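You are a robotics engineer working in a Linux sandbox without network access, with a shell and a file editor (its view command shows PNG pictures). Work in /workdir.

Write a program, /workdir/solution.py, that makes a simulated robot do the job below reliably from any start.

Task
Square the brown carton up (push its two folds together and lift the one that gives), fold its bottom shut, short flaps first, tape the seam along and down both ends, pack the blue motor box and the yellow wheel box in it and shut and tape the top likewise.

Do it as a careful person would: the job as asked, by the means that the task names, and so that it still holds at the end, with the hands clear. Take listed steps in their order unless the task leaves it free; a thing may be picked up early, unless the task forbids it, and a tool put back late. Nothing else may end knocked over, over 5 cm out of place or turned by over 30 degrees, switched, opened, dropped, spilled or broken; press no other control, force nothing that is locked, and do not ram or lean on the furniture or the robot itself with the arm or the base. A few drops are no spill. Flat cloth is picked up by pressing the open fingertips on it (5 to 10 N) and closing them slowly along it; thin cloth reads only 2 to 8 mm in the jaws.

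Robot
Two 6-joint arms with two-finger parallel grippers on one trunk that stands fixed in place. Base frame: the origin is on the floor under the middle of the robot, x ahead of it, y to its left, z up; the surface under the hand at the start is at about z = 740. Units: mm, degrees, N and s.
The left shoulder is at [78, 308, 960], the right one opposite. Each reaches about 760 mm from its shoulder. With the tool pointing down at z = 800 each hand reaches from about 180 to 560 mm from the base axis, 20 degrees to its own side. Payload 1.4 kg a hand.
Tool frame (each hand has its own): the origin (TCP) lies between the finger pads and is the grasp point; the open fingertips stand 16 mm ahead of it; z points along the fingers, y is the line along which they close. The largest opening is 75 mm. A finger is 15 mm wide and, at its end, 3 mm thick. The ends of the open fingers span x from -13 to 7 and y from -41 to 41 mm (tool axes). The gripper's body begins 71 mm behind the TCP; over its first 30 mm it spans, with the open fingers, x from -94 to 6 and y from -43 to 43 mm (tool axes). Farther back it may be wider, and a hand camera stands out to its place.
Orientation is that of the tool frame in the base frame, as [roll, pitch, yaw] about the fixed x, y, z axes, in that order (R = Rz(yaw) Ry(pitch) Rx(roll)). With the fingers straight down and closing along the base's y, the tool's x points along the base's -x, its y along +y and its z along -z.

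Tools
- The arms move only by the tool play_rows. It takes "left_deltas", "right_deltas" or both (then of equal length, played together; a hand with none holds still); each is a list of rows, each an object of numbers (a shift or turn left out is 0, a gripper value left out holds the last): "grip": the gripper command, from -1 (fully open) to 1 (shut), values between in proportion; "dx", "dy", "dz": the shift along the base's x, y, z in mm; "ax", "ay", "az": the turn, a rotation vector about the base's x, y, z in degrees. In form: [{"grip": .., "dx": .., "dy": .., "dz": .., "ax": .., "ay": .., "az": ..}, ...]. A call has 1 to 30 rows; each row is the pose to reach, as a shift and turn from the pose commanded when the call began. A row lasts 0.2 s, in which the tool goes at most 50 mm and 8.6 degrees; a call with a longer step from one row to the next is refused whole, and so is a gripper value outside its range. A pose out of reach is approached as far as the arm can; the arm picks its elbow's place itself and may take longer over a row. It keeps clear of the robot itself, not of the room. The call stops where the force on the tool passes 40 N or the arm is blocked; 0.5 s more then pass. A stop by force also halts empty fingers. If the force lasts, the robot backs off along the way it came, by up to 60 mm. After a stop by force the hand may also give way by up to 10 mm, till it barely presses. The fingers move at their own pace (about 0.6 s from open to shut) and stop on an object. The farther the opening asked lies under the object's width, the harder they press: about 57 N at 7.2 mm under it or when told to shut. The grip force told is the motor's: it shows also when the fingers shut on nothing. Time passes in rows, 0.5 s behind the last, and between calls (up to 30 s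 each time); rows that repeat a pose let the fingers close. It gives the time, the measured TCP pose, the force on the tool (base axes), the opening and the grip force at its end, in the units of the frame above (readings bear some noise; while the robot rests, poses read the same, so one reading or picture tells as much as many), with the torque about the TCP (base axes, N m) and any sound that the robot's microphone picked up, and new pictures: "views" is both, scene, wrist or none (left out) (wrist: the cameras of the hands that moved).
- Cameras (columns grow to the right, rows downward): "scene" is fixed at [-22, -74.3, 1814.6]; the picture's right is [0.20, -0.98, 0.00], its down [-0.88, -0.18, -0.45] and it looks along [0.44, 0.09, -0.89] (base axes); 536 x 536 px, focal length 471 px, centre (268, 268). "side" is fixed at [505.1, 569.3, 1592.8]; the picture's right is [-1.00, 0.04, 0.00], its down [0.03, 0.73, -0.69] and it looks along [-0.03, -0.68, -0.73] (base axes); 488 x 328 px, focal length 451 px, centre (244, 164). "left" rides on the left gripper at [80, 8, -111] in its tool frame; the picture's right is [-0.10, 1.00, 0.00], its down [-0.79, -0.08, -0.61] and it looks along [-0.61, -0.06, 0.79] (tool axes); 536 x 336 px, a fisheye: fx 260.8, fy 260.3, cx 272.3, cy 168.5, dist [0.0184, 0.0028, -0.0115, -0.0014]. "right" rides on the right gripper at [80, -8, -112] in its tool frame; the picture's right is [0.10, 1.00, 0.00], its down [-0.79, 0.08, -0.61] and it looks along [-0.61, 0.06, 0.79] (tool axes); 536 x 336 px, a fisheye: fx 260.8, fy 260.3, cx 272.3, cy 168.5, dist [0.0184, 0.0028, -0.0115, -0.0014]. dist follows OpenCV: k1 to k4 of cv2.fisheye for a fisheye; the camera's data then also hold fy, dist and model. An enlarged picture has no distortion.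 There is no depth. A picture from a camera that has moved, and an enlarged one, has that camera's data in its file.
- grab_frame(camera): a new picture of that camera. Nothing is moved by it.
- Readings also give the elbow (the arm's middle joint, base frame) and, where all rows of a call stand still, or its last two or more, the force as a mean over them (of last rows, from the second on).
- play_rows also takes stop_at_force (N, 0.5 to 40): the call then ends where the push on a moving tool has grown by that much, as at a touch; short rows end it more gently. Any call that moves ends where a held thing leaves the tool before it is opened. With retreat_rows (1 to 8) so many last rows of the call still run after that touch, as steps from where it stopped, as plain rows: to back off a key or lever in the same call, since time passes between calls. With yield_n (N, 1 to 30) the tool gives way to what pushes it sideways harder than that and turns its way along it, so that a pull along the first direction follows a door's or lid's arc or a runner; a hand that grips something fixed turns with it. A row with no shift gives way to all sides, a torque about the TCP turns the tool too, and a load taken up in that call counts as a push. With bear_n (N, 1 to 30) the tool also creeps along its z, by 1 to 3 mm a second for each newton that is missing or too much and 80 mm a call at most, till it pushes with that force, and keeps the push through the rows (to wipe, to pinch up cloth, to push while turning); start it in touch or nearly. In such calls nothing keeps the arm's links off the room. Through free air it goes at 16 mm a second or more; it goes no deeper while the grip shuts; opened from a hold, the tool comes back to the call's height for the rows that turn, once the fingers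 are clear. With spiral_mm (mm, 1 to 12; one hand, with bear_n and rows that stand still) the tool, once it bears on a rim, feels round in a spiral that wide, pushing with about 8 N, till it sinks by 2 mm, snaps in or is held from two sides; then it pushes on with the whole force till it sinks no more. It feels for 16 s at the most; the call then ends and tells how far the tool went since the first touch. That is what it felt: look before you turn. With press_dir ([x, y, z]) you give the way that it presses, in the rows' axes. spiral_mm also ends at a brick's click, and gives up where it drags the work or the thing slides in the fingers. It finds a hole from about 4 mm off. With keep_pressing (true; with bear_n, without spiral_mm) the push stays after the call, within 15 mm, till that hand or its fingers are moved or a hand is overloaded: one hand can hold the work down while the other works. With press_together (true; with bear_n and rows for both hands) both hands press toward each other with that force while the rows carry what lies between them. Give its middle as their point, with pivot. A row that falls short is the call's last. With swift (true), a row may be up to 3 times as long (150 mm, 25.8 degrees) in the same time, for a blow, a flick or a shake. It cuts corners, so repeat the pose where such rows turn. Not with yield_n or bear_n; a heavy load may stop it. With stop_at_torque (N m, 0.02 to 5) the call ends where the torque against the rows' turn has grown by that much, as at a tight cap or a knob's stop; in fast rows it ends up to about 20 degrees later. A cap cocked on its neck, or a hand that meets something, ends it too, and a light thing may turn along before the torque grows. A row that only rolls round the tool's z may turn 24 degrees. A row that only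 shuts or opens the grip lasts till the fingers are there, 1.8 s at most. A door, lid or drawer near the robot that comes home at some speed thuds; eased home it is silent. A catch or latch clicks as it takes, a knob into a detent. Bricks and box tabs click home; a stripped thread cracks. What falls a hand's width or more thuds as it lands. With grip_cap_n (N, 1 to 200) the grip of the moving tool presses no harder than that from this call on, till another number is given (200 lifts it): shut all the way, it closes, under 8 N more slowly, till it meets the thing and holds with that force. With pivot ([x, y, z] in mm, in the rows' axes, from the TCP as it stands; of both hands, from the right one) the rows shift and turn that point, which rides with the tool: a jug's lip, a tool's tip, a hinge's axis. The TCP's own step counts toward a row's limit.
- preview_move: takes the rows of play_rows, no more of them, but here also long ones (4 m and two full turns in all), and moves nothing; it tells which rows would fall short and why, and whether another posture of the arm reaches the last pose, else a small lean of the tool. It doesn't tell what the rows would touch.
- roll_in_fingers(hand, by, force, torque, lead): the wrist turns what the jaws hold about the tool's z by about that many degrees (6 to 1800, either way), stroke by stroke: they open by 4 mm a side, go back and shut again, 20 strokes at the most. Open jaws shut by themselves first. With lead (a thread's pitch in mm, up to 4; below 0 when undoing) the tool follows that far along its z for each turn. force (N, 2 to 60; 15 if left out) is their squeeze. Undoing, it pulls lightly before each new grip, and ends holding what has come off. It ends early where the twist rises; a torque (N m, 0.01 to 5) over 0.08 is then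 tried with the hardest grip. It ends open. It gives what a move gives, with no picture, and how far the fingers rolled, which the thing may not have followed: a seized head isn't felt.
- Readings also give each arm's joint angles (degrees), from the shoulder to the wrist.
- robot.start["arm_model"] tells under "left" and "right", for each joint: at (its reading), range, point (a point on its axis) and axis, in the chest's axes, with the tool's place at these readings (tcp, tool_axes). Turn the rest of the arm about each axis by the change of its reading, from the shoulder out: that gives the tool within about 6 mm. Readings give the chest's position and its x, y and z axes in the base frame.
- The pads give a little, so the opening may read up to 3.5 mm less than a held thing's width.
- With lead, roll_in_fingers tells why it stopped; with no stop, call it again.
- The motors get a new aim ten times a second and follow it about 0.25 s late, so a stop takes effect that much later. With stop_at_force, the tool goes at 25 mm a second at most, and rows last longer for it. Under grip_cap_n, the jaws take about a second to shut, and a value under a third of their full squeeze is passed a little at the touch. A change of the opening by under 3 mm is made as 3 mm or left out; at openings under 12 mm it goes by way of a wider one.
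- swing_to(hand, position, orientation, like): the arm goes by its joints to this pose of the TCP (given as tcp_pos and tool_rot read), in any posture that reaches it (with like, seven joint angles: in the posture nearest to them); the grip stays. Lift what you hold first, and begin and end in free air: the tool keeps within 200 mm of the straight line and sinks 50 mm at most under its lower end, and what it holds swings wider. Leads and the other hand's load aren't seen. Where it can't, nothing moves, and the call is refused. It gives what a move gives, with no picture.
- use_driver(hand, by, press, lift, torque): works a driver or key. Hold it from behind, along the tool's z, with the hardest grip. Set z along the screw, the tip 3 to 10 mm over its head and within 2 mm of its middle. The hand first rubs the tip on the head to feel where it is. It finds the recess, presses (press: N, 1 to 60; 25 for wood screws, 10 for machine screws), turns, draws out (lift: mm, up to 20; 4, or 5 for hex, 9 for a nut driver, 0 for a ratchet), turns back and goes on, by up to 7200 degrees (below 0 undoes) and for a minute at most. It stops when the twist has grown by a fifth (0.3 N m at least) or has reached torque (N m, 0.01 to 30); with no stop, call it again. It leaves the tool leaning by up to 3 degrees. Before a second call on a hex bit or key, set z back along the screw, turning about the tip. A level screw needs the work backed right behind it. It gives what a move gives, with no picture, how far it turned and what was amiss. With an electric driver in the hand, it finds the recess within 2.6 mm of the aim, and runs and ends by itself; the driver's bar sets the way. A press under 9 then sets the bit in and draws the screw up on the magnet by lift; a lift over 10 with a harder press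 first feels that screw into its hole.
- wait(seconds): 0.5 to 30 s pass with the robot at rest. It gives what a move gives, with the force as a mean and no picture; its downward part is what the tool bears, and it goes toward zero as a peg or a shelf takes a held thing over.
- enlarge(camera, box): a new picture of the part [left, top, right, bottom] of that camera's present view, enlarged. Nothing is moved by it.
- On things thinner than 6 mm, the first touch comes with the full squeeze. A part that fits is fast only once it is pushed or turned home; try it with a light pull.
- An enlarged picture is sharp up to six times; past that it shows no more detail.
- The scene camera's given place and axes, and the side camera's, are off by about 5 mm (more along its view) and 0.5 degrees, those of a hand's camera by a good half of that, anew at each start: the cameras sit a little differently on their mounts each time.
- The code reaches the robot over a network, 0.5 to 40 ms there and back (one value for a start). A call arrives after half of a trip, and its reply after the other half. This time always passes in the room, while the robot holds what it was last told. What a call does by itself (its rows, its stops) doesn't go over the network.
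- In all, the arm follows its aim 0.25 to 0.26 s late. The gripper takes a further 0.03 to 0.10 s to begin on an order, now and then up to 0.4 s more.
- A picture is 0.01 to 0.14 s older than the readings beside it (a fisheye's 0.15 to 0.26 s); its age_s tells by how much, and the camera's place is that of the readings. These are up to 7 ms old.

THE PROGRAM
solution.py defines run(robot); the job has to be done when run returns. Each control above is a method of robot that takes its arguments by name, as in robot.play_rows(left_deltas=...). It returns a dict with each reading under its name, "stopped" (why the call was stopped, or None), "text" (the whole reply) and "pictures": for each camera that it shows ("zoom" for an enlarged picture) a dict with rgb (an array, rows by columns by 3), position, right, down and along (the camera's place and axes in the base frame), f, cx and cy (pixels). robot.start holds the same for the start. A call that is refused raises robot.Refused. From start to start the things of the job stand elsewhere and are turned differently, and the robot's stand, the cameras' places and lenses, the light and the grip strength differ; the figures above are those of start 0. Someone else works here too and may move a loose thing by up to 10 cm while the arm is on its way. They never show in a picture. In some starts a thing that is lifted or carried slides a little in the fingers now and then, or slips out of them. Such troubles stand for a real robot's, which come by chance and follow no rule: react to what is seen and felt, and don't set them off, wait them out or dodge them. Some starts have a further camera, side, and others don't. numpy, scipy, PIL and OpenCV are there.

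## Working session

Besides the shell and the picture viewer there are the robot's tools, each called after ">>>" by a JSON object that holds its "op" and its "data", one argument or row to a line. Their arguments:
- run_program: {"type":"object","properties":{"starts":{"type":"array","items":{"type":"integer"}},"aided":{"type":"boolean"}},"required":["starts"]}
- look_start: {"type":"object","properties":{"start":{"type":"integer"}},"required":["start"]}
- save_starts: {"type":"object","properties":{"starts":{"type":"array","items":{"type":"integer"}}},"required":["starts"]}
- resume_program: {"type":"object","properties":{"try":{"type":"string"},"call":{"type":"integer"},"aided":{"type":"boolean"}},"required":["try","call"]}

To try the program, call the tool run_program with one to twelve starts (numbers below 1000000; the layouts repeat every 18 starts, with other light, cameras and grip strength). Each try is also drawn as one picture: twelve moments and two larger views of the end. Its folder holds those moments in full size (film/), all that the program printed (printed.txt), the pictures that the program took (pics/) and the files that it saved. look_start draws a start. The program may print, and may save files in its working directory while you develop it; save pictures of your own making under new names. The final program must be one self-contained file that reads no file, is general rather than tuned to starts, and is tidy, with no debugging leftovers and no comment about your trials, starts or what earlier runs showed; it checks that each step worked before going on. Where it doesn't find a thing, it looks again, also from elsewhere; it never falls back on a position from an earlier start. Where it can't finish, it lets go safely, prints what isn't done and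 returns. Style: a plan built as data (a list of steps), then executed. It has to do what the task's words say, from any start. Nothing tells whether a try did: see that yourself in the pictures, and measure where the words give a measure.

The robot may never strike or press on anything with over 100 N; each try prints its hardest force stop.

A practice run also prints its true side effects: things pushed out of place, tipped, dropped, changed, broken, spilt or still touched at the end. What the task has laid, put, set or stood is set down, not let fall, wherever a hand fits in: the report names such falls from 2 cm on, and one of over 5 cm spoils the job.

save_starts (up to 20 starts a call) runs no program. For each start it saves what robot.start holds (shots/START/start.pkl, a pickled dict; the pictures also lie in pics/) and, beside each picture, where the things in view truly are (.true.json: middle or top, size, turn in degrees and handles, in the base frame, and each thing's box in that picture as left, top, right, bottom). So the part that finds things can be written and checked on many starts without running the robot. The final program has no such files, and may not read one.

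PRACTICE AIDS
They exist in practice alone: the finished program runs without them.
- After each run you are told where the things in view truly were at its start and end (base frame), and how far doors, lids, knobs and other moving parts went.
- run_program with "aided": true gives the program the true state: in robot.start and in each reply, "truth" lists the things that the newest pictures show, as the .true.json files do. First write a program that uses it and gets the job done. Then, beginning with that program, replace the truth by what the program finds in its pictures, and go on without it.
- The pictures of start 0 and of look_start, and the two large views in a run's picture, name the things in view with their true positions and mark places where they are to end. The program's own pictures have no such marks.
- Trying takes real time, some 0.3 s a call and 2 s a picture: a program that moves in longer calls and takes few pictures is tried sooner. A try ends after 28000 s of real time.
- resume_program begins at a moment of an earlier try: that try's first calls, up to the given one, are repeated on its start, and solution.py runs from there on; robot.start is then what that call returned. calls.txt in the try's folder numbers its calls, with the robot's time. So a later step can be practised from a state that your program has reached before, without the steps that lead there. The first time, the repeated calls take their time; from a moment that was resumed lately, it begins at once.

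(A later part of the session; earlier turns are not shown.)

```bash
cd /workdir; cat src/65_places.py src/10_geometry.py
```

```text
# ------------------------------------------------------------------------------------------- places
# Where the work is done, chosen so that both arms reach it and have room.

def radius(hand, at):
    return size((at - MOUNT[hand]) * FLAT)


def outline(solids):
    """Points all over the floor plan of some blocks."""
    spread = np.array([(x / 6, y / 4, 0) for x in range(-6, 7) for y in range(-4, 5)
                       if abs(x) == 6 or abs(y) == 4 or x % 3 == y % 2 == 0])
    return np.vstack([centre + (spread * half) @ R.T for centre, R, half in solids])


def elbow_room(sleeve):
    """The patch of table that squaring the carton up takes."""
    return block(sleeve.at(-HALF_WIDE), sleeve.yaw, 2 * (HALF_LONG + HALF_WIDE + 65), sleeve.BREADTH + 40, 300)


def work_patches(work, upright):
    """The patches of table that turning the carton and holding it by its ends take."""
    return [block(work + UP * TABLE, yaw, 440, 185, 300) for yaw in (0, 45, 90, 135)] \
        + [block(upright.at(), upright.yaw, 480, 230, 300)]


def in_the_way(thing, solids, gap=0):
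    return distance(outline(thing.bulk()), solids).min() < gap


def cramped(room, bench, spots):
    """A cost for standing the carton too near the table's edge, the leaflet or the robot."""
    return 0.06 * over(135, bench.inset(spots)) + 0.3 * over(170, distance(spots + TABLE * UP, bench.board.bulk())) \
        + 0.1 * over(210, distance(spots + 900 * UP, room))


def work_place(room, bench):
    """The centre at which the carton is to stand, its yaw for taping, and the hold on the gun."""
    spots = lattice(vec(450, -70, 0), 150, 12)
    rough = cramped(room, bench, spots) + 0.004 * over(radius('left', spots), 510) + 0.01 * over(radius('right', spots), 465)
    options = []
    for k in np.flatnonzero(rough < rough.min() + 50):
        for skew, hold in itertools.product((-4, 0, 4, 8), HOLDS):
            yaw = bearing(MOUNT['left'] - spots[k]) + skew
            cost = rough[k] + hold.cost + 0.3 * (skew - 4) ** 2 + 3 * tape_stroke(room, Carton(spots[k], yaw, 'top'), hold).cost
            options.append((cost, k, yaw, hold))

    def whole_cost(option):
        cost, k, yaw, hold = option
        bottom, top = (Carton(spots[k], yaw, end) for end in RIM)
        steady = [stroke for carton in (bottom, top)
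                  for stroke in steady_strokes(room, carton, hold, tape_stroke(room, carton, hold))]
        return cost + 3 * tape_stroke(room, bottom, hold).cost + sum(stroke.cost for stroke in steady) \
            + total({hand: long_stroke(room, top, hand) for hand in SIDE}) + hold_stroke(room, top).cost

    _, k, yaw, hold = min(sorted(options)[:40:2], key=whole_cost)
    return spots[k], yaw, hold


def packing_place(room, bench, work, hand):
    """The nearest place to the work place at which a hand reaches into the carton."""
    spots = lattice(work, 200, 8)
    return spots[np.argmin(size(spots - work) + 0.2 * over(radius(hand, spots), 455) + cramped(room, bench, spots))]


def opening_place(room, bench, work, flat, boxes):
    """Where the flat carton is to lie while it is squared up and lifted."""
    options = []
    for centre in lattice(work + vec(0, 60, 0), 180, 15):
        for skew in (-8, -4, 0, 4):
            sleeve = flat._replace(centre=centre, yaw=square_yaw(centre) + skew)
            left, right = sleeve.corner(1, 0), sleeve.corner(-1, 1)
            cost = 0.1 * skew ** 2 + 0.0004 * size(centre - work) ** 2 + 0.0002 * size(centre - flat.centre) ** 2 \
                + 0.05 * over(60, bench.margin(left)) + 0.05 * over(105, bench.inset(centre)) \
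                + 0.01 * over(radius('left', left), 590) + 0.02 * over(330, radius('right', right)) \
                + 0.01 * over(390, centre[0]) + 0.15 * shortfall(distance(outline(sleeve.bulk()), room).min() - 8, 22) \
                + 0.02 * over(110, distance(right + 40 * UP, room)) \
                + 25 * sum(in_the_way(box, [elbow_room(sleeve)]) for box in boxes)
            options.append((cost, len(options), sleeve))
    return min((cost + anvil_stroke(room, sleeve).cost + raise_stroke(room, sleeve).cost
                + total(stand_strokes(room, sleeve._replace(angle=90), squarely(work, 'bottom'))), k, sleeve)
               for cost, k, sleeve in sorted(options)[:60:4])[2]


def gun_place(room, bench, work, gun, hold):
    """A place near the gun's own at which it lies so that the right hand can pick it up for taping."""
    options = []
    for hub in lattice(gun.place(HUB), 160, 40):
        for skew in (65, 80, 95, 110):
            yaw = bearing(hub - MOUNT['right']) + skew
            goal = Gun(hub - turn(UP * yaw) @ HUB, yaw)
            way = outline([solid for pose in between(gun, goal) for solid in pose.bulk()])
            cost = 0.0004 * size(hub - gun.place(HUB) * FLAT) ** 2 + 0.002 * (yaw - gun.yaw) ** 2 \
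                + 0.05 * over(90, bench.margin(hub)) + 0.1 * over(25, distance(way, room).min()) \
                + 0.02 * over(240, size((outline(goal.bulk()) - work) * FLAT).min()) \
                + 0.01 * over(290, radius('right', goal.place(hold.grip))) + 0.01 * over(radius('right', hub), 430)
            options.append((cost, len(options), goal))
    options = [(cost + gun_stroke(room, goal, hold).cost, k, goal) for cost, k, goal in sorted(options)[:60]]
    return min((cost + drag_stroke(room, gun, goal).cost, k, goal) for cost, k, goal in sorted(options)[:8])[2]


def packing_grips(room, carton, hand, box, first):
    """The holds with which a box can be lowered into the carton, each with its stroke."""
    grips = [Grip(hand, 0, pitch, offset) for pitch in (0, -8, 8, 16) for offset in (0, -14, 14)]
    options = [(grip, pack_stroke(room, carton, box, grip, first)) for grip in grips]
    return [(grip, stroke) for grip, stroke in options if stroke.margin > -3]


def best_packing(room, box, options, least=4):
    """The best of these holds for the box as it lies: its cost, the hold, and its two strokes."""
    plans = [(grip, grasp_stroke(room, box, grip), pack) for held, pack in options
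             for grip in (held, held._replace(flip=180))]
    return min(((grip.cost + grasp.cost + pack.cost, grip, grasp, pack) for grip, grasp, pack in plans
                if grasp.margin > least), key=lambda plan: plan[0], default=None)


def free_spots(room, bench):
    spots = lattice(vec(350, -100, 0), 750, 25)
    return spots[(bench.margin(spots) > 55) & (distance(spots + UP * (TABLE + 5), room) > 65)]


def waiting_cost(room, bench, needed, hand, spots):
    """How ill spots suit a box that waits to be packed by a hand."""
    low = spots + UP * (TABLE + 25)
    return 0.01 * over(radius(hand, spots), 430) + 0.02 * over(260, radius(hand, spots)) \
        + 150 * (distance(low, needed) < 55) + 0.02 * over(90, np.maximum(distance(low, needed), 55)) \
        + 0.02 * over(100, distance(low, room)) + 0.02 * over(170, distance(low, TRUNK)) \
        + 0.02 * over(80, bench.margin(spots))


def grasps(room, box, hand):
    """The best few holds that a hand has on a box, each with its cost."""
    grips = [Grip(hand, flip, pitch, offset, *skew) for flip in (0, 180)
             for pitch in (-63, -59, *range(-54, 55, 9), 59, 63) for offset in ((0,) if abs(pitch) < 50 else (0, -24, 24))
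             for skew in ((0, 0), (14, 0), (-14, 0), (0, 14), (0, -14))]
    strokes = ((grip, grasp_stroke(room, box, grip)) for grip in grips)
    return sorted((grip.cost + stroke.cost, grip) for grip, stroke in strokes if stroke.margin > 4)[:3]


def hops(room, box, hand, spots, costs, packer):
    """Ways for a hand to move a box to one of some spots: cost, hold and goal, the best first."""
    plans = []
    for cost, grip in grasps(room, box, hand):
        for k in np.argsort(costs + 0.1 * over(radius(hand, spots), 450 + 4 * abs(grip.pitch)))[:32:2]:
            for skew in range(0, 360, 20):
                goal = box._replace(centre=spots[k], yaw=bearing(spots[k] - MOUNT[packer]) + skew)
                lay = grasp_stroke(room, goal, grip)
                if lay.margin > 4:
                    plans.append((costs[k] + cost + lay.cost + 30 * sin(skew) ** 2, grip, goal))
    return sorted(plans, key=lambda plan: plan[0])


def best_hop(room, bench, carton, box, needed, packer, packings):
    """The move that takes a box off the needed patches to where the packing hand can pack it. If only the other
    hand reaches the box, that one hands it over, on the table or on the flat carton."""
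    flat = isinstance(carton, Sleeve)
    spots = free_spots(room + carton.bulk(), bench)
    spots = spots[size(spots - box.centre) > 40]
    room = room if flat else room + carton.bulk()
    plans = hops(room, box, packer, spots, waiting_cost(room, bench, needed, packer, spots)
                 + 0.01 * size(spots - box.centre), packer)
    fitting = (plan for gap in (12, 4) for plan in plans[:150]
               if not in_the_way(plan[2], needed, gap) and best_packing(room, plan[2], packings, gap))
    if not plans:
        spots = np.vstack([spots] + [carton.at(along, across, carton.thickness(along) - 2 - TABLE) for along in
                                     range(-230, 61, 29) for across in range(-75, 76, 25) if flat])
        plans = hops(room, box, OTHER[packer], spots, 0.003 * over(radius(packer, spots), 450) + spots[:, 2], packer)
        fitting = (plan for plan in plans[:40:4] if grasps(room, plan[2], packer))
    return next(itertools.chain(fitting, plans), None)


import contextlib
import itertools
import math
from collections import namedtuple

import cv2
import numpy as np
from scipy.optimize import least_squares
from scipy.spatial.transform import Rotation

# ----------------------------------------------------------------------------------------- geometry
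# Lengths are in mm, angles in degrees and forces in N, all in the base frame.

D2R = math.pi / 180
UP = np.array([0.0, 0.0, 1.0])
FLAT = np.array([1.0, 1.0, 0.0])
TABLE = 740.0


def vec(*values):
    return np.array(values, float)


def size(v):
    return np.linalg.norm(v, axis=-1)


def unit(v):
    v = np.asarray(v, float)
    return v / (size(v)[..., None] + 1e-12)


def dot(a, b):
    return np.sum(a * b, -1)


def sin(angle):
    return np.sin(np.multiply(angle, D2R))


def cos(angle):
    return np.cos(np.multiply(angle, D2R))


def atan2(y, x):
    return np.arctan2(y, x) / D2R


def wrap(angle, period=360):
    return (angle + period / 2) % period - period / 2


def mix(a, b, angle):
    """The direction a, turned by an angle towards the direction b at right angles to it."""
    return a * cos(angle)[..., None] + b * sin(angle)[..., None]


def heading(angle):
    return mix(vec(1, 0, 0), vec(0, 1, 0), angle)


def bearing(v):
    return atan2(v[..., 1], v[..., 0])


def turn(rotvec):
    rotvec = np.asarray(rotvec, float)
    return Rotation.from_rotvec(rotvec.reshape(-1, 3) * D2R).as_matrix().reshape(rotvec.shape + (3,))


def turn_between(start, end):
    return Rotation.from_matrix(end @ start.T).as_rotvec() / D2R


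def axes(z, x):
    """The orientation whose z axis is z and whose x axis is as near to x as it can be."""
    z = unit(z)
    x = unit(x - z * dot(x, z))
    return np.column_stack([x, np.cross(z, x), z])


def lattice(centre, reach, step):
    offsets = np.arange(-reach, reach + 1, step)
    return centre * FLAT + np.array([(x, y, 0) for x in offsets for y in offsets])


Solid = namedtuple('Solid', 'centre axes half')


def block(centre, yaw, *lengths):
    return Solid(centre, turn(UP * yaw), vec(*lengths) / 2)


def corners(solid):
    return solid.centre + (np.array(list(itertools.product((-1, 1), repeat=3))) * solid.half) @ solid.axes.T


def distance(points, solids):
    """Signed distance from each point to the nearest solid."""
    flat = points.reshape(-1, 3).astype(np.float32)
    best = np.full(len(flat), 500, np.float32)
    for centre, R, half in solids:
        x, y, z = np.abs(R.T.astype(np.float32) @ flat.T - (centre @ R).astype(np.float32)[:, None]) \
            - half.astype(np.float32)[:, None]
        outside = np.sqrt(np.maximum(x, 0) ** 2 + np.maximum(y, 0) ** 2 + np.maximum(z, 0) ** 2)
        np.minimum(best, outside + np.minimum(np.maximum(np.maximum(x, y), z), 0), out=best)
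    return best.reshape(points.shape[:-1])


def search(cost, start, spread, rounds=10, crowd=120, shrink=0.72):
    """Minimises a cost that rates many candidates at once, by a narrowing random search."""
    noise = np.random.default_rng(0)
    best = np.atleast_2d(np.asarray(start, float))
    for i in range(rounds):
        parents = best[noise.integers(len(best), size=crowd)]
        tried = np.vstack([best, parents + noise.normal(size=parents.shape) * spread * shrink ** i])
        best = tried[np.argsort(cost(tried))[:4]]
    return best[0]
```

```bash
cd /workdir; cat src/50_things.py; cat dev/head.py
```

```text
# ------------------------------------------------------------------------------------------- things

HALF_LONG, HALF_WIDE, CARD, FLAP = 120.0, 85.0, 4.0, 86.0     # inside, to the hinges
WALL = 94.0                                                    # between a short wall's two hinges
RIM = {'bottom': TABLE + FLAP + CARD - 1 + WALL, 'top': TABLE + CARD + 1 + WALL}


# A hold on the carton's two end walls: the middle between the hands, the carton's yaw, the tools' spin.
Pinch = namedtuple('Pinch', 'at yaw spin', defaults=(0,))


class Placed:
    """A thing with a centre on the floor plan and a yaw, which is the way of its long axis."""

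    @property
    def along(self):
        return heading(self.yaw)

    @property
    def across(self):
        return heading(self.yaw - 90)

    def at(self, along=0.0, across=0.0, height=0.0):
        return self.centre + along * self.along + across * self.across + (TABLE + height) * UP

    def parts(self):
        """The thing's shape as it is seen, as lists of points with convex outlines."""
        return [corners(solid) for solid in self.bulk()]


class Sleeve(namedtuple('Sleeve', 'centre yaw angle'), Placed):
    """The carton lying on a long wall, whose middle is the centre. Its long axis points to the left;
    the short walls stand at an angle, 2 when it is flat and 90 when it is square."""
    BREADTH = 2 * FLAP + WALL + 2 * CARD
    paint = 'card'
    faces, push_height, end, skew, gaping = (0, 180), 40, None, 0, False

    @property
    def pinch(self):
        return Pinch((self.corner(1, 0) + self.corner(-1, 1)) / 2, self.yaw)

    def shapes(self):
        return [self._replace(angle=angle) for angle in (2, 15, 30, 45, 60, 76, 92, 104)] if self.angle > 5 else [self]

    @staticmethod
    def thickness(along):
        """How high the flat carton is at a place on its long axis."""
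        return np.interp(along, (-290, -50, 120), (14, 14, 8))

    def corner(self, end, raised):
        """A crease: end is 1 for the left one and -1 for the right one."""
        return self.at(end * HALF_LONG, 0, CARD) + raised * 2 * HALF_WIDE * mix(-self.along, UP, self.angle)

    def parts(self):
        if self.angle < 5:
            return [corners(block(self.at(-HALF_WIDE, 0, CARD), self.yaw, 2 * (HALF_LONG + HALF_WIDE), self.BREADTH, 8))]
        return [np.array([self.corner(end, raised) + end * CARD * self.along + (2 * raised - 1) * CARD * UP
                          + side * self.BREADTH / 2 * self.across
                          for end in (1, -1) for raised in (0, 1) for side in (1, -1)])]

    def bulk(self):
        lean, height = 2 * HALF_WIDE * cos(self.angle), 2 * HALF_WIDE * sin(self.angle) + 2 * CARD
        return [block(self.at(-lean / 2, 0, height / 2), self.yaw,
                      2 * (HALF_LONG + CARD) + abs(lean), self.BREADTH, height)]

    solids = bulk


class Carton(namedtuple('Carton', 'centre yaw end short long skew', defaults=(0.0, 0.0, 0.0)), Placed):
    """The squared carton, standing with its bottom or top end up. Its long axis points to the left;
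    short and long are the angles of the upper flaps, and skew is how far the short walls are off square."""
    paint = 'card'
    faces = (0, 90, 180, 270)

    @property
    def rim(self):
        return RIM[self.end]

    @property
    def push_height(self):
        return self.rim - TABLE - 25

    @property
    def gaping(self):
        """Whether the short flaps stand upright."""
        return self.short < 20

    @property
    def pinch(self):
        return Pinch(self.centre + UP * (self.rim - (10 if self.end == 'top' else 35)), self.yaw)

    def shapes(self):
        """The shapes that it may have by now: nothing keeps it square before its bottom is folded."""
        limp = self.end == 'bottom' and self.short < 50
        return [self._replace(skew=skew) for skew in range(-42, 19, 6)] if limp else [self]

    @property
    def sideways(self):
        return heading(self.yaw + self.skew - 90)

    @property
    def lid(self):
        return self.centre + UP * (self.rim + 2 * CARD)

    def hinge(self, kind, side):
        """Middle of an upper flap's hinge, and the level direction in which the flap folds."""
        if kind == 'short':
            return self.centre + side * HALF_LONG * self.along + self.rim * UP, -side * heading(self.yaw + self.skew)
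        return self.centre + side * HALF_WIDE * self.sideways + (self.rim + CARD) * UP, -side * self.across

    def flap(self, kind, side, angle):
        hinge, inward = self.hinge(kind, side)
        R = axes(mix(UP, inward, angle), mix(UP, inward, angle + 90))
        breadth = 2 * (HALF_WIDE if kind == 'short' else HALF_LONG) - 6
        return Solid(hinge + R @ vec(-CARD / 2, 0, FLAP / 2), R, vec(CARD, breadth, FLAP) / 2)

    def flaps(self):
        return {(kind, side): self.flap(kind, side, getattr(self, kind)) for kind in ('short', 'long') for side in (1, -1)}

    def solids(self):
        walls = []
        for kind, side in self.flaps():
            hinge, inward = self.hinge(kind, side)
            drop = hinge[2] - TABLE
            walls.append(Solid(hinge - inward * CARD / 2 - UP * drop / 2, axes(UP, inward),
                               vec(CARD / 2, (HALF_WIDE if kind == 'short' else HALF_LONG) + CARD, drop / 2)))
        return walls + list(self.flaps().values())

    def body(self):
        return np.array([self.at(end * (HALF_LONG + CARD), 0, height) + side * (HALF_WIDE + CARD) * self.sideways
                         for end in (1, -1) for side in (1, -1) for height in (0, self.rim + CARD - TABLE)])

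    def parts(self):
        return [self.body(), *map(corners, self.flaps().values())]

    def shaft(self):
        """The open carton as a well with thick sides."""
        height = self.rim + CARD + FLAP - TABLE
        return [block(hinge * FLAT - inward * 50 + UP * (TABLE + height / 2), bearing(inward), 100, 400, height)
                for kind in ('short', 'long') for hinge, inward in (self.hinge(kind, side) for side in (1, -1))]

    def bulk(self):
        height = self.rim + 2 * CARD + FLAP * max(cos(self.long), cos(self.short), 0) - TABLE
        return [block(self.centre + UP * (TABLE + height / 2), self.yaw,
                      2 * (HALF_LONG + CARD), 2 * (HALF_WIDE + CARD), height)]


class Box(namedtuple('Box', 'centre yaw lengths paint'), Placed):
    def bulk(self):
        return [block(self.at(0, 0, self.lengths[2] / 2), self.yaw, *self.lengths)]


BOXES = {'blue motor box': Box(0 * UP, 0, (85.0, 52.0, 48.0), 'blue'),
         'yellow wheel box': Box(0 * UP, 0, (75.0, 50.0, 40.0), 'yellow')}


class Grip(namedtuple('Grip', 'hand flip pitch offset twist roll', defaults=(0, 0))):
    """A hold across a box's width: the tool is pitched about the jaws' line, shifted along the box,
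    and, where nothing else reaches, twisted or rolled a little."""

    @property
    def cost(self):
        return 0.004 * self.pitch ** 2 + 0.02 * self.offset ** 2 + 0.15 * self.twist ** 2 + 0.25 * self.roll ** 2

    def pose(self, box):
        R = turn(UP * (box.yaw + self.flip + self.twist)) @ turn(vec(self.roll, 0, 0)) @ axes(-UP, vec(1, 0, 0))
        depth = np.interp(abs(self.pitch), (45, 63), (10, 4))
        return box.at(self.offset * cos(self.flip), 0, box.lengths[2] - depth), R @ turn(vec(0, self.pitch, 0))

    def load(self, box):
        tcp, R = self.pose(box)
        return np.array([(*((box.at(s, 0, box.lengths[2] / 2) - tcp) @ R), 32) for s in (-20, 20)])


# The tape gun in its own frame: x from the handle to the head, z along the roll's axle.
GUN_HEIGHT = TABLE + 29
BOSS = TABLE + 69                                              # height of the TCP on the roll's boss
HUB, ROLLER, GUN_MASS = vec(36, 8.5, 0), vec(141.5, -50.5, 0), vec(25, 0, 0)
GUN_WEIGHT, GUN_WIDTH, BOSS_WIDTH = 4.0, 22.0, 27.0
GUN_PARTS = [corners(block(vec(-88, -17, -5), 0, 130, 19, 38)),
             HUB + 38 * heading(np.arange(0, 360, 20)) + 24 * UP]
GUN_BALLS = vec((-138, -17, -3, 19), (-105, -17, -3, 19), (-72, -17, -3, 19), (36, 8.5, 0, 56), (90, -25, 0, 34),
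                (141.5, -50.5, -18, 12), (141.5, -50.5, 18, 12))


class Hold(namedtuple('Hold', 'place tilt cost')):
    """A hold on the gun's handle. Farther back and more tilted it is less firm, but keeps the hand higher."""

    @property
    def grip(self):
        return vec(self.place, -17, -3)

    @property
    def tool(self):
        return axes(mix(-UP, vec(1, 0, 0), self.tilt), vec(1, 0, 0))

    def in_hand(self, points):
        return (points - self.grip) @ self.tool

    @property
    def load(self):
        return np.column_stack([self.in_hand(GUN_BALLS[:, :3]), GUN_BALLS[:, 3]])

    @property
    def weight(self):
        return self.in_hand(GUN_MASS), GUN_WEIGHT


HOLDS = Hold(-38, 15, 0), Hold(-60, 22, 20), Hold(-80, 29, 40)


class Gun(namedtuple('Gun', 'centre yaw')):
    """The tape gun, lying on its side. It is known by its red parts, the handle and the roll's hub."""
    paint = 'red'

    def place(self, point):
        return self.centre + UP * GUN_HEIGHT + point @ turn(-UP * self.yaw)

    def parts(self):
        return [self.place(part) for part in GUN_PARTS]

    def bulk(self):
        return [block(self.place(vec(*middle)), self.yaw, *lengths) for middle, lengths in (
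            ((36, 8.5, -2), (104, 104, 54)), ((-88, -17, -5), (130, 24, 44)), ((115, -35, 0), (80, 56, 56)))]


class Board(namedtuple('Board', 'centre yaw'), Placed):
    """The leaflet on its stand, given by the middle of its foot."""
    LEAN = 30

    @property
    def normal(self):
        return mix(UP, self.across, self.LEAN - 90)

    def spot(self, right, up):
        return self.at(0, 0, 4) - right[..., None] * self.along + up[..., None] * mix(UP, self.across, self.LEAN)

    def meets(self, eye, rays):
        hits = eye - self.at() + rays * dot(self.at() - eye, self.normal) / np.minimum(dot(rays, self.normal), -0.01)[..., None]
        return (np.abs(dot(hits, self.along)) < 210) & (np.abs(hits[..., 2] - 135) < 135)

    def bulk(self):
        R = axes(mix(UP, self.across, self.LEAN), self.across)
        return [Solid(self.at() + R @ vec(30, 0, 152), R, vec(32, 214, 158)),
                block(self.at(0, 140, 80), self.yaw, 428, 110, 160)]


class Bench(namedtuple('Bench', 'centre yaw board'), Placed):
    """The table, whose long axis points to the left, and what stands round it."""
    LENGTH, DEPTH = 1200.0, 600.0
    # From the table's middle, to the left and back: back wall, left wall, its shelf and brackets, cabinet.
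    AROUND = (((-1500, 305, 0), (1500, 500, 2000)), ((630, -1500, 0), (900, 500, 2000)),
              ((515, -320, 1215), (700, 300, 2000)), ((580, -310, 1030), (700, 300, 1215)),
              ((-1200, -600, 0), (-790, 300, 2000)))

    def inset(self, points):
        """How far points lie behind the table's front edge."""
        return dot(points - self.centre, self.across) + self.DEPTH / 2

    def margin(self, points):
        """How far points lie from the nearest edge of the table."""
        return np.minimum(self.DEPTH / 2 - np.abs(dot(points - self.centre, self.across)),
                          self.LENGTH / 2 - np.abs(dot(points - self.centre, self.along)))

    def bulk(self):
        return self.board.bulk() + [block(self.at(*(vec(*low) + high) / 2) - TABLE * UP, self.yaw, *(vec(*high) - low))
                                    for low, high in self.AROUND]




# ===== dev =====
import json,traceback,time as _t,builtins
from PIL import Image
np.set_printoptions(precision=0,suppress=True,linewidth=170)
def print(*a,**k):
    with open('log.txt','a') as f: builtins.print(*a,**k,file=f)
def shout(*a): print(*a); builtins.print(*a)
def enc(x):
    if isinstance(x,tuple) and hasattr(x,'_fields'): return {'NT':type(x).__name__,'v':[enc(v) for v in x]}
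    if isinstance(x,np.ndarray): return {'A':x.tolist()}
    if isinstance(x,dict): return {'D':[[k,enc(v)] for k,v in x.items()]}
    if isinstance(x,tuple): return {'T':[enc(v) for v in x]}
    if isinstance(x,list): return [enc(v) for v in x]
    if isinstance(x,np.generic): return x.item()
    if x is None or isinstance(x,(int,float,str,bool)): return x
    return None
def dec(x):
    if isinstance(x,list): return [dec(v) for v in x]
    if not isinstance(x,dict): return x
    if 'NT' in x: return globals()[x['NT']](*dec(x['v']))
    if 'A' in x: return np.array(x['A'])
    if 'D' in x: return {k:dec(v) for k,v in x['D']}
    return tuple(dec(x['T']))
def jl(name,x):
    with open(name,'a') as f: f.write(json.dumps(x)+'\n')
class Count:
    def __init__(s,r): s.r=r; s.n=BASE; s.start=r.start; s.Refused=getattr(r,'Refused',Exception); s.T={}; s.all={}; s.tr(r.start)
    def tr(s,r):
        if r.get('pictures') and r.get('truth') is not None:
            T={t['name']:t for t in r['truth']}; s.T.update(T); s.all.update(T); jl('truth.jsonl',[s.n,list(r['pictures']),r['truth']])
    def __getattr__(s,k):
        f=getattr(s.r,k)
        def g(**kw):
            if k=='play_rows': s.T={}
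            s.n+=1; r=f(**kw); s.tr(r); return r
        return g
def true_carton(T,prior):
    P=lambda n:vec(*T['brown carton'+n]['centre'])
    ang=[T[k]['now'] for k in('brown carton left wall','brown carton right wall') if k in T] or [180-T[k]['now'] for k in ('brown carton back wall',) if k in T]
    if not ang: return None
    ang=ang[0]; ins=T.get('brown carton inside')
    y=(T.get('brown carton') or ins or {'yaw':prior.yaw})['yaw']; yaw=prior.yaw+wrap(y-prior.yaw,180); a=heading(yaw)
    if isinstance(prior,Sleeve):
        for n,off in (('',0),(' left wall',-120+85*cos(ang)),(' back wall',170*cos(ang)),(' right wall',120+85*cos(ang))):
            if 'brown carton'+n in T: return Sleeve(P(n)*FLAT+a*off,yaw,ang)
    pairs=[(P(u)+P(v))/2 for u,v in(('',' back wall'),(' left wall',' right wall')) if 'brown carton'+u in T and 'brown carton'+v in T]
    if not pairs and not ins: return None
    c=pairs[0]*FLAT if pairs else vec(*ins['top'][:2],0)
    f=lambda ns:np.mean([T[k]['now'] for k in (f'brown carton {n} {prior.end} flap' for n in ns) if k in T] or [-1])
    return Carton(c,yaw,prior.end,f(('left','right')),f(('front','back')))
def true_thing(T,th):
    if isinstance(th,(Sleeve,Carton)): return true_carton(T,th)
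    t=T.get({'red':'red tape gun','blue':'blue motor box','yellow':'yellow wheel box'}[th.paint])
    return t and th._replace(centre=vec(*t['centre'][:2],0),yaw=th.yaw+wrap(t['yaw']-th.yaw,360 if th.paint=='red' else 180))
def angles(T):
    g=lambda *ns:'/'.join('%d'%T[k]['now'] if k in T else '-' for k in('brown carton '+n for n in ns))
    return f"w {g('left wall','right wall')} B {g('left bottom flap','right bottom flap','front bottom flap','back bottom flap')} T {g('left top flap','right top flap','front top flap','back top flap')} t{T.get('brown carton',{}).get('tilt','')}"
HELP=True
class Eyes(Eyes):
    def shoot(s,name):
        r=super().shoot(name); jl('shots.jsonl',[s.hands.robot.n,name,enc(r[2])]); return r
class Dev(Job):
    def __init__(s,robot):
        s.r=Count(robot); super().__init__(s.r); s.k=0; s.S=[]; s.loud=True; s.pairs=[]; s.gauge=(0.,0*UP)
        if STATE:
            d=dec(STATE); s.hands.told=d.pop('told'); OFFSETS.update(d.pop('OFFSETS')); s.eyes.__dict__.update(d.pop('eyes_')); s.__dict__.update(d)
    def keep(s,step):
        d={k:v for k,v in s.__dict__.items() if k not in('r','hands','eyes','k','S','loud','pictures','troubles')}; d['told']=s.hands.told; d['step']=step
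        d['eyes_']=dict(askew=s.eyes.askew,seats=s.eyes.seats); d['OFFSETS']=OFFSETS
        s.S.append((s.r.n,enc(d))); json.dump(s.S,open('state.json','w'))
    def log(s,*a):
        if a[0]!='margins' or s.loud or min(m for m,c in a[1].values())<3: print('  ',*a)
    def said(s,tag,m,quiet=False):
        th=m.thing; tr=true_thing(s.r.all if tag.startswith('seek') else s.r.T,th)
        o=f'  [{s.r.n}] {tag} {th.centre[:2]} {th.yaw:.0f} {[v if isinstance(v,str) else round(v) for v in th[2:]] if th.paint=="card" else ""} seen {m.seen:.2f} share {m.share:.2f}'
        if tr:
            if tag.startswith('seek') and m.good and len(s.pairs)<4:
                s.pairs.append((tr.centre,th.centre))
                if len(s.pairs)==4:
                    A,B=np.array(s.pairs).transpose(1,0,2); a,b=A-A.mean(0),B-B.mean(0); w=float(atan2(np.cross(a,b)[:,2].sum(),(a*b).sum()))
                    s.gauge=(w,B.mean(0)-turn(UP*w)@A.mean(0)); print('   gauge %.1f'%w,(B-A).mean(0),'res',(B-A@turn(-UP*w)-s.gauge[1])[:,:2].tolist().__repr__()[:0],np.round(B-A@turn(-UP*w)-s.gauge[1])[:,:2].ravel())
            tr=tr._replace(centre=turn(UP*s.gauge[0])@tr.centre+s.gauge[1],yaw=tr.yaw+s.gauge[0])
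            e=th.centre-tr.centre; o+=f' ERR {e[:2]} {th.yaw-tr.yaw:.1f}'+(' '+angles(s.r.T) if th.paint=='card' and not quiet else '')
            if size(e)>8 or abs(th.yaw-tr.yaw)>4: o+=' <<<'
        jl('said.jsonl',[s.r.n,tag,enc(m),enc(tr)])
        if not quiet or '<<<' in o or not m.good: print(o)
    def helped(s,what,call,prior,tol=15):
        got=call(); tr=true_thing(s.r.T,got)
        if tr is not None:
            tr=tr._replace(centre=turn(UP*s.gauge[0])@tr.centre+s.gauge[1],yaw=tr.yaw+s.gauge[0])
            if size(got.centre-tr.centre)>tol or abs(got.yaw-tr.yaw)>(7 if got.paint=='card' else 16): print('VISIONFAIL',s.r.n,what)
        return got
    def inspect(s,*o):
        s.carton=s.helped('inspect',lambda:Job.inspect(s,*o),s.carton); return s.carton
    def spot(s,name,thing,hand): return s.helped('spot '+name,lambda:Job.spot(s,name,thing,hand),thing)
    def st(s,tag,hs=SIDE):
        o=f'  [{s.r.n}] {tag}'
        for h in hs:
            o+=f" |{h[0]} p{s.hands.place(h,0*UP)} e{s.hands.lag(h)} F{np.array(s.hands.read[h+'_contact_force'])} w{s.hands.width(h):.0f}"
        print(o,{w:s.hands.heard.count(w) for w in('thud','rip','snap','crack','click') if w in s.hands.heard} or '')
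    def peek(s,sz=500,force=False):
        if not (s.loud or force) or s.carton is None: return
        at=s.carton.centre+UP*840; c=CAMS.get('scene') or s.r.start['pictures'].get('scene')
        d=at-c['position']; z=d@c['along']; px=np.array([c['cx']+c['f']*(d@c['right'])/z,c['cy']+c['f']*(d@c['down'])/z])
        H,W=c.get('hw') or c['rgb'].shape[:2]; hs=min(sz/2*c['f']/z,H/2-1); px=np.clip(px,[hs,hs],[W-hs,H-hs])
        p=s.r.enlarge(camera='scene',box=[int(px[0]-hs),int(px[1]-hs),int(px[0]+hs),int(px[1]+hs)])['pictures']['zoom']
        s.k+=1; Image.fromarray(p['rgb']).save(f'x{s.k:02d}.png')
        c=true_carton(s.r.T,s.carton)
        print(f'     x{s.k}',*(() if c is None else (c.centre[:2],round(c.yaw),angles(s.r.T))))
    def troubled(s,e):
        print(''.join(traceback.format_tb(e.__traceback__)[-4:]).replace('File "solution.py", ','').replace('~','').replace('^','')[-600:]); print('TROUBLE in',s.now,':',str(e)[:150]); s.st('now'); s.peek(force=True)
    def steps(s,last,loud=()):
        for k in range(getattr(s,'step',0),last):
            title,f,*a=PLAN[k]; s.keep(k); s.now=k; s.loud=k in loud; print(f'[{s.r.n}] {k} {title} t={s.hands.read.get("t",0):.0f}')
            try:
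                if not s.perform(title,lambda s,*a:getattr(s,f.__name__)(*a),*a): shout('GAVE UP in',k); return
            except Exception as e:
                print(traceback.format_exc()[-900:]); shout('CRASH in',k,title,':',repr(e)); s.st('now'); s.peek(force=True); return
        s.keep(last); shout(f'[{s.r.n}] end t={s.hands.read.get("t",0):.0f}')
```

```bash
cd /workdir; cat src/55_sight.py src/58_eyes.py
```

```text
# -------------------------------------------------------------------------------------------- sight

# Range of hues, and the strength of colour at which a paint begins.
PAINTS = {'card': (-72, -38, 0.2), 'print': (-72, -38, 0.13), 'red': (-28, 20, 0.45),
          'yellow': (-105, -70, 0.3), 'blue': (100, 160, 0.28)}


def project(camera, points):
    """Pixels of points in a camera's picture."""
    x, y, z = (dot(points - camera['position'], np.asarray(camera[axis])) for axis in ('right', 'down', 'along'))
    scale = 1 / np.maximum(z, 1e-3)
    if camera.get('model') == 'fisheye':
        off = np.hypot(x, y) + 1e-9
        angle = np.minimum(np.arctan2(off, z), 1.45)
        scale = angle * np.polyval([*camera['dist'][::-1], 1], angle ** 2) / off
    return np.stack([camera['cx'] + camera['f'] * x * scale,
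                     camera['cy'] + camera.get('fy', camera['f']) * y * scale], -1) - 0.5


def draw(canvas, pixels, value=1):
    """Fills the convex outline of some pixels."""
    cv2.fillConvexPoly(canvas, cv2.convexHull((np.clip(pixels, -5000, 5000) * 16).astype(np.int32)), value, shift=4)


class Picture:
    """A camera's picture as hue and strength of colour, with the convex parts that hide some of it."""

    def __init__(self, camera, screens):
        self.camera, self.screens = camera, screens
        rgb = cv2.GaussianBlur(camera['rgb'].astype(np.float32), (0, 0), 0.6)
        light = np.log(rgb + 2)
        tint = light[..., [0, 2]] - light[..., 1:2]
        grey = (np.abs(tint).max(-1) < 0.16) & (rgb[..., 1] > 50) & (rgb.max(-1) < 250)
        if grey.any():
            tint -= np.median(tint[grey], 0)
        hidden = np.zeros(rgb.shape[:2], np.uint8)
        for part in screens:
            if size(part.mean(0) - camera['position']) < 45:
                continue
            if len(part) == 8:
                part = np.linspace(part[:, None], part[None], 9).reshape(-1, 3)
            part = part[dot(unit(part - camera['position']), camera['along']) > 0.2]
            if len(part) > 2:
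                draw(hidden, project(camera, part))
        self.layers = np.dstack([tint, rgb.max(-1), (1 - hidden) * (rgb.max(-1) > 14)]).astype(np.float32)

    def sample(self, points):
        """Two tints, brightness, and whether the sight is free, for rows of points."""
        pixels = project(self.camera, points).astype(np.float32)
        return cv2.remap(self.layers, pixels[..., 0], pixels[..., 1], cv2.INTER_LINEAR)


def evidence(layers, paint):
    """1 where a paint is, -1 where it is not, and 0 where that cannot be seen."""
    low, high, least = PAINTS[paint]
    hue, bright = atan2(layers[..., 1], layers[..., 0]), layers[..., 2]
    found = np.clip((size(layers[..., :2]) / least - 0.6) / 0.8, 0, 1) * (hue > low) * (hue < high) * (bright > 22)
    return (found - (1 - found) * layers[..., 3] * (bright > 45)).astype(np.float32)


def shifted(points, pivot, moves):
    """Points after each of some moves, which are a shift along x and y and a turn about a pivot."""
    return (points - pivot) @ turn(-moves[:, 2:] * UP) + pivot + (moves * FLAT)[:, None]


def after(thing, move):
    return thing._replace(centre=thing.centre + move * FLAT, yaw=thing.yaw + move[2])


def same_place(a, b, shift=8, angle=3):
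    return size(a.centre - b.centre) < shift and abs(a.yaw - b.yaw) < angle


def extent(thing):
    """The middle of a thing's shape, and how far the shape reaches from there."""
    points = np.vstack(thing.parts())
    middle = (points.min(0) + points.max(0)) / 2
    return middle, size(points - middle).max()


class View:
    """The part of a picture around a point, as evidence for a paint. What speaks against the paint counts
    less far from it, where something unknown may be in the way. If the bench is given, paint that is seen
    beyond the table's edge or on the leaflet counts less too, and the colour of card not at all."""
    PIXELS = 220

    def __init__(self, picture, centre, span, paint, bench=None):
        eye, n = picture.camera['position'], self.PIXELS
        R = axes(centre - eye, picture.camera['right'])
        self.camera = dict(position=eye, right=R[:, 0], down=R[:, 1], along=R[:, 2], cx=n / 2, cy=n / 2,
                           f=n * max(size(centre - eye) / span, 0.4))
        steps = (np.arange(n) + 0.5 - n / 2) / self.camera['f']
        rays = R[:, 2] + steps[None, :, None] * R[:, 0] + steps[:, None, None] * R[:, 1]
        found = evidence(picture.sample(eye + rays), paint)
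        away = cv2.distanceTransform((found < 0.5).astype(np.uint8), cv2.DIST_L2, 3)
        self.evidence = np.where(found < 0, found * (0.35 + 0.65 * np.exp(-away / 12)), found)
        self.known = np.abs(found)
        if bench:
            beyond = bench.margin(eye + rays * (TABLE - eye[2]) / np.minimum(rays[..., 2:], -0.01)) < 0
            self.evidence[(beyond | bench.board.meets(eye, rays) & (paint == 'card')) & (found > 0)] *= 0.25 * (paint != 'card')

    def cover(self, outlines):
        canvas = np.zeros((self.PIXELS, self.PIXELS), np.uint8)
        for pixels in outlines:
            draw(canvas, pixels)
        return canvas

    def under(self, parts):
        """The evidence for and against a shape, that for its paint close round it, and the share of it that is seen."""
        cover = self.cover(project(self.camera, part) for part in parts)
        inside, round_it = self.evidence[cover > 0], self.evidence[cv2.dilate(cover, np.ones((25, 25))) > cover]
        return vec(inside[inside > 0].sum(), -inside[inside < 0].sum(), round_it[round_it > 0].sum(),
                   self.known[cover > 0].sum() / (cover.sum() + 1))

    def scores(self, parts, pivot, moves):
        """The evidence under a shape for each of some shifts and turns of it."""
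        cuts = np.cumsum([len(part) for part in parts])[:-1]
        covers = (self.cover(np.split(pixels, cuts)) for pixels in project(self.camera, shifted(np.vstack(parts), pivot, moves)))
        return np.array([cv2.mean(self.evidence, cover)[0] * cv2.countNonZero(cover) for cover in covers])


def views_of(pictures, thing, margin=20, bench=None):
    """The views that show the most of a thing's place, and of a margin round it."""
    middle, reach = extent(thing)
    views = [View(picture, middle, 2.1 * reach + 2 * margin, thing.paint, bench) for picture in pictures
             if size(middle - picture.camera['position']) > reach + 20]
    return sorted(views, key=lambda view: -view.known.mean() * (0.5 - view.camera['along'][2]))[:3]


class Match(namedtuple('Match', 'thing score seen share', defaults=(0, 0, 0))):
    """How well a thing fits: the share of it that the best view shows, and how far shape and paint coincide."""

    @property
    def likely(self):
        return self.seen > 0.1 and self.share > 0.6

    @property
    def good(self):
        return self.share > 0.72 and self.seen > (0.4 if self.thing.paint == 'card' else 0.55 if self.share > 0.88 else 0.7)


def fit(views, thing, spread=(8, 8, 3), starts=((0, 0, 0),), rounds=10):
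    """Shifts and turns a thing till its shape covers the most of its paint."""
    if not views:
        return Match(thing)
    parts = thing.parts()
    thing = after(thing, search(lambda moves: -sum(view.scores(parts, thing.centre, moves) for view in views),
                                starts, vec(*spread), rounds, crowd=40))
    found = np.array([view.under(thing.parts()) for view in views])
    paint, lack, spill, _ = found.sum(0)
    return Match(thing, paint - lack, found[:, 3].max(), paint / (paint + lack + spill + 1))


def locate(pictures, thing, stray=110, turns=(-24, -12, 0, 12, 24), bench=None):
    """A thing that should be near the place where it was last known."""
    match = fit(views_of(pictures, thing, bench=bench), thing)
    if not (match.good and match.share > 0.88 and size(match.thing.centre - thing.centre) < 12):
        middle, reach = extent(thing)
        lever, step = (thing.centre - middle) * FLAT, min(0.5 * reach, 44)
        starts = [shift + turn(UP * yaw) @ lever - lever + yaw * UP for yaw in turns
                  for shift in lattice(0 * UP, step * round(stray / step), step)]
        thing = fit(views_of(pictures, thing, stray, bench), thing, (step / 2, step / 2, 8), starts).thing
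        match = fit(views_of(pictures, thing, bench=bench), thing)
    return match


def choose(pictures, things):
    """That one of some things which the pictures show near its place, in the shape that fits best."""
    def shaped(thing):
        if len(thing.shapes()) == 1:
            return thing
        views = views_of(pictures, thing, 110)
        return max((fit(views, shape, (20, 20, 8), lattice(0 * UP, 80, 40), rounds=8) for shape in thing.shapes()),
                   key=lambda match: match.score).thing

    return max((locate(pictures, shaped(thing)) for thing in things), key=lambda match: (match.good, match.share))


def seek(pictures, bench, thing, turns):
    """The best match for a thing anywhere on the table."""
    middle, reach = extent(thing)
    s, t = np.meshgrid(np.arange(-576, 577, 6.0), np.arange(-276, 277, 6.0))
    table = bench.at(s[..., None], t[..., None], middle[2] - TABLE)
    found = np.array([evidence(picture.sample(table), thing.paint) for picture in pictures])
    found = np.where(found < 0, 0.2 * found, found).sum(0) / (np.abs(found).sum(0) + 0.5)
    core, surround = (cv2.GaussianBlur(found, (0, 0), k * min(reach / 18, 10)) for k in (1, 3))
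    blobs = core - np.maximum(surround, 0)
    matches = []
    while len(matches) < 3 and blobs.max() > 0.05 and not any(match.good for match in matches):
        spot = table.reshape(-1, 3)[blobs.argmax()]
        blobs[size(table - spot) < reach] = -1
        matches.append(locate(pictures, after(thing, (spot - middle) * FLAT), 0.45 * reach, turns, bench))
    return max(matches, key=lambda match: (match.good, match.likely, match.share), default=Match(thing))


def flap_angles(views, carton, kind):
    """For each of two flaps, the angles at which it fits the carton's outline about as well as at the best one."""
    angles, ranges = np.arange(0, 96, 5), []
    for side in (1, -1):
        others = [corners(solid) for key, solid in carton.flaps().items() if key != (kind, side)] + [carton.body()]
        scores = np.array([sum(view.under(others + [corners(carton.flap(kind, side, angle))]) @ (1, -1, 0, 0) for view in views)
                           for angle in angles])
        ranges.append(angles[scores > scores.max() - 40][[0, -1]])
    return np.array(ranges)


def tape_contrast(pictures, carton, spots):
    """For spots on the carton's middle line: how much more orange it is there than on either side."""
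    contrast, body = np.zeros(len(spots)), carton.bulk()
    for picture in pictures:
        layers = picture.sample(spots[:, None] + np.arange(-70, 71, 2)[:, None] * carton.across)
        facing = distance(spots + 40 * unit(picture.camera['position'] - spots), body) > 10
        clear = facing[:, None] & (layers[..., 3] > 0.9) & (evidence(layers, 'print') > 0.5)
        orange = np.where(clear, layers[..., :2] @ (0.43, -0.9), np.nan)
        for k in range(27, 44):
            sides = np.maximum(orange[:, k - 24:k - 16].mean(1), orange[:, k + 17:k + 25].mean(1))
            contrast = np.fmax(contrast, orange[:, k - 7:k + 8].mean(1) - sides)
    return contrast


# The leaflet's eight drawings: from the middle of its foot to the right and up, half width, half height.
DRAWINGS = vec((-148, 200, 41, 36), (-50, 210, 44, 48), (49, 217, 40, 42), (150, 215, 46, 38),
               (-150, 73, 44, 38), (-51, 74, 45, 28), (50, 74, 45, 28), (150, 66, 45, 33))


def find_board(picture):
    """The leaflet, by the pattern of its drawings, and how well that matches."""
    board = Board(0 * UP, 90)

    def pattern(step):
        spots = np.array([(x, y) for x in np.arange(-205, 206, step) for y in np.arange(5, 300, step)])
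        drawn = (np.abs(spots[:, None] - DRAWINGS[:, :2]) < DRAWINGS[:, 2:]).all(-1).any(-1)
        points, weights = board.spot(*spots.T), (drawn - drawn.mean()) / len(spots)

        def cost(moves):
            return -evidence(picture.sample(shifted(points, board.centre, moves)), 'print') @ weights
        return cost

    coarse, fine = pattern(20.5), pattern(8.2)
    grid = np.array([[(x, y, yaw) for x in range(200, 900, 25) for y in range(-650, 651, 25)] for yaw in range(-75, 76, 7)])
    costs = np.concatenate([coarse(moves) for moves in grid])
    move = search(fine, grid.reshape(-1, 3)[np.argsort(costs)[:40]], vec(12, 12, 3), crowd=50)
    return after(board, move), -fine(move[None])[0]


def find_bench(pictures, board):
    """The table on which the leaflet stands, by the step in brightness at its front edge and its ends."""
    usual = Bench(board.at(0, -85) * FLAT, board.yaw, board)
    front, side = np.linspace(-560, 560, 57), np.linspace(-270, 230, 26)
    inner, outer = ([usual.at(s, -Bench.DEPTH / 2 - out) for s in front]
                    + [usual.at(end * (Bench.LENGTH / 2 + out), s) for end in (1, -1) for s in side] for out in (-9, 9))

    def cost(moves):
        steps = 0
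        for picture, weight in pictures:
            a, b = (picture.sample(shifted(np.array(points), usual.centre, moves)) for points in (inner, outer))
            step = np.log((a[..., 2] + 5) / (b[..., 2] + 5)) + size(b[..., :2]) - size(a[..., :2])
            steps = steps + weight * (np.clip(step, -0.1, 0.4) * np.minimum(a[..., 3], b[..., 3])).sum(-1)
        return (dot(moves * FLAT, usual.along) / 100) ** 2 + (dot(moves * FLAT, usual.across) / 50) ** 2 \
            + (moves[:, 2] / 4) ** 2 - steps

    grid = np.array([s * usual.along + t * usual.across + yaw * UP for s in range(-120, 121, 15)
                     for t in range(-75, 76, 15) for yaw in (-4, -2, 0, 2, 4)])
    return after(usual, search(cost, grid, vec(6, 6, 0.7), rounds=6, crowd=40))


class Eyes:
    """Takes pictures, and puts their cameras where they truly are."""

    def __init__(self, hands):
        self.hands = hands
        self.askew = np.zeros(6)
        self.seats = {hand: np.zeros(6) for hand in SIDE}

    def shoot(self, name):
        """A picture as it comes, with the readings that go with it."""
        hands = self.hands
        return (name, hands.robot.grab_frame(camera=name)['pictures'][name],
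                {hand: (hands.angles(hand) - OFFSETS[hand], hands.width(hand)) for hand in SIDE})

    def develop(self, name, camera, arms):
        if name in SIDE:
            q = arms[name][0]
            camera = true_view(camera, chain(name, q), chain(name, q + OFFSETS[name]), self.seats[name])
        else:
            camera = carried(camera, self.askew[:3], turn(self.askew[3:]), camera['position'])
        screens = [corners(solid._replace(half=solid.half + 10)) for solid in TRUNK[:1] + TRUNK[2:]]
        return Picture(camera, screens + [part for hand, (q, width) in arms.items()
                                          for part in arm_parts(hand, q + OFFSETS[hand], width)])

    def look(self, *names):
        return [self.develop(*self.shoot(name)) for name in names]

    def zoom(self, scene, points):
        """The part of the scene camera's picture that holds some points, enlarged."""
        pixels = np.clip(project(scene.camera, points), 0, scene.layers.shape[1::-1])
        box = [int(edge) for edge in (*pixels.min(0), *pixels.max(0))]
        camera = self.hands.robot.enlarge(camera='scene', box=box)['pictures']['zoom']
        return Picture(dict(camera, **{key: scene.camera[key] for key in POSE}), scene.screens)
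```

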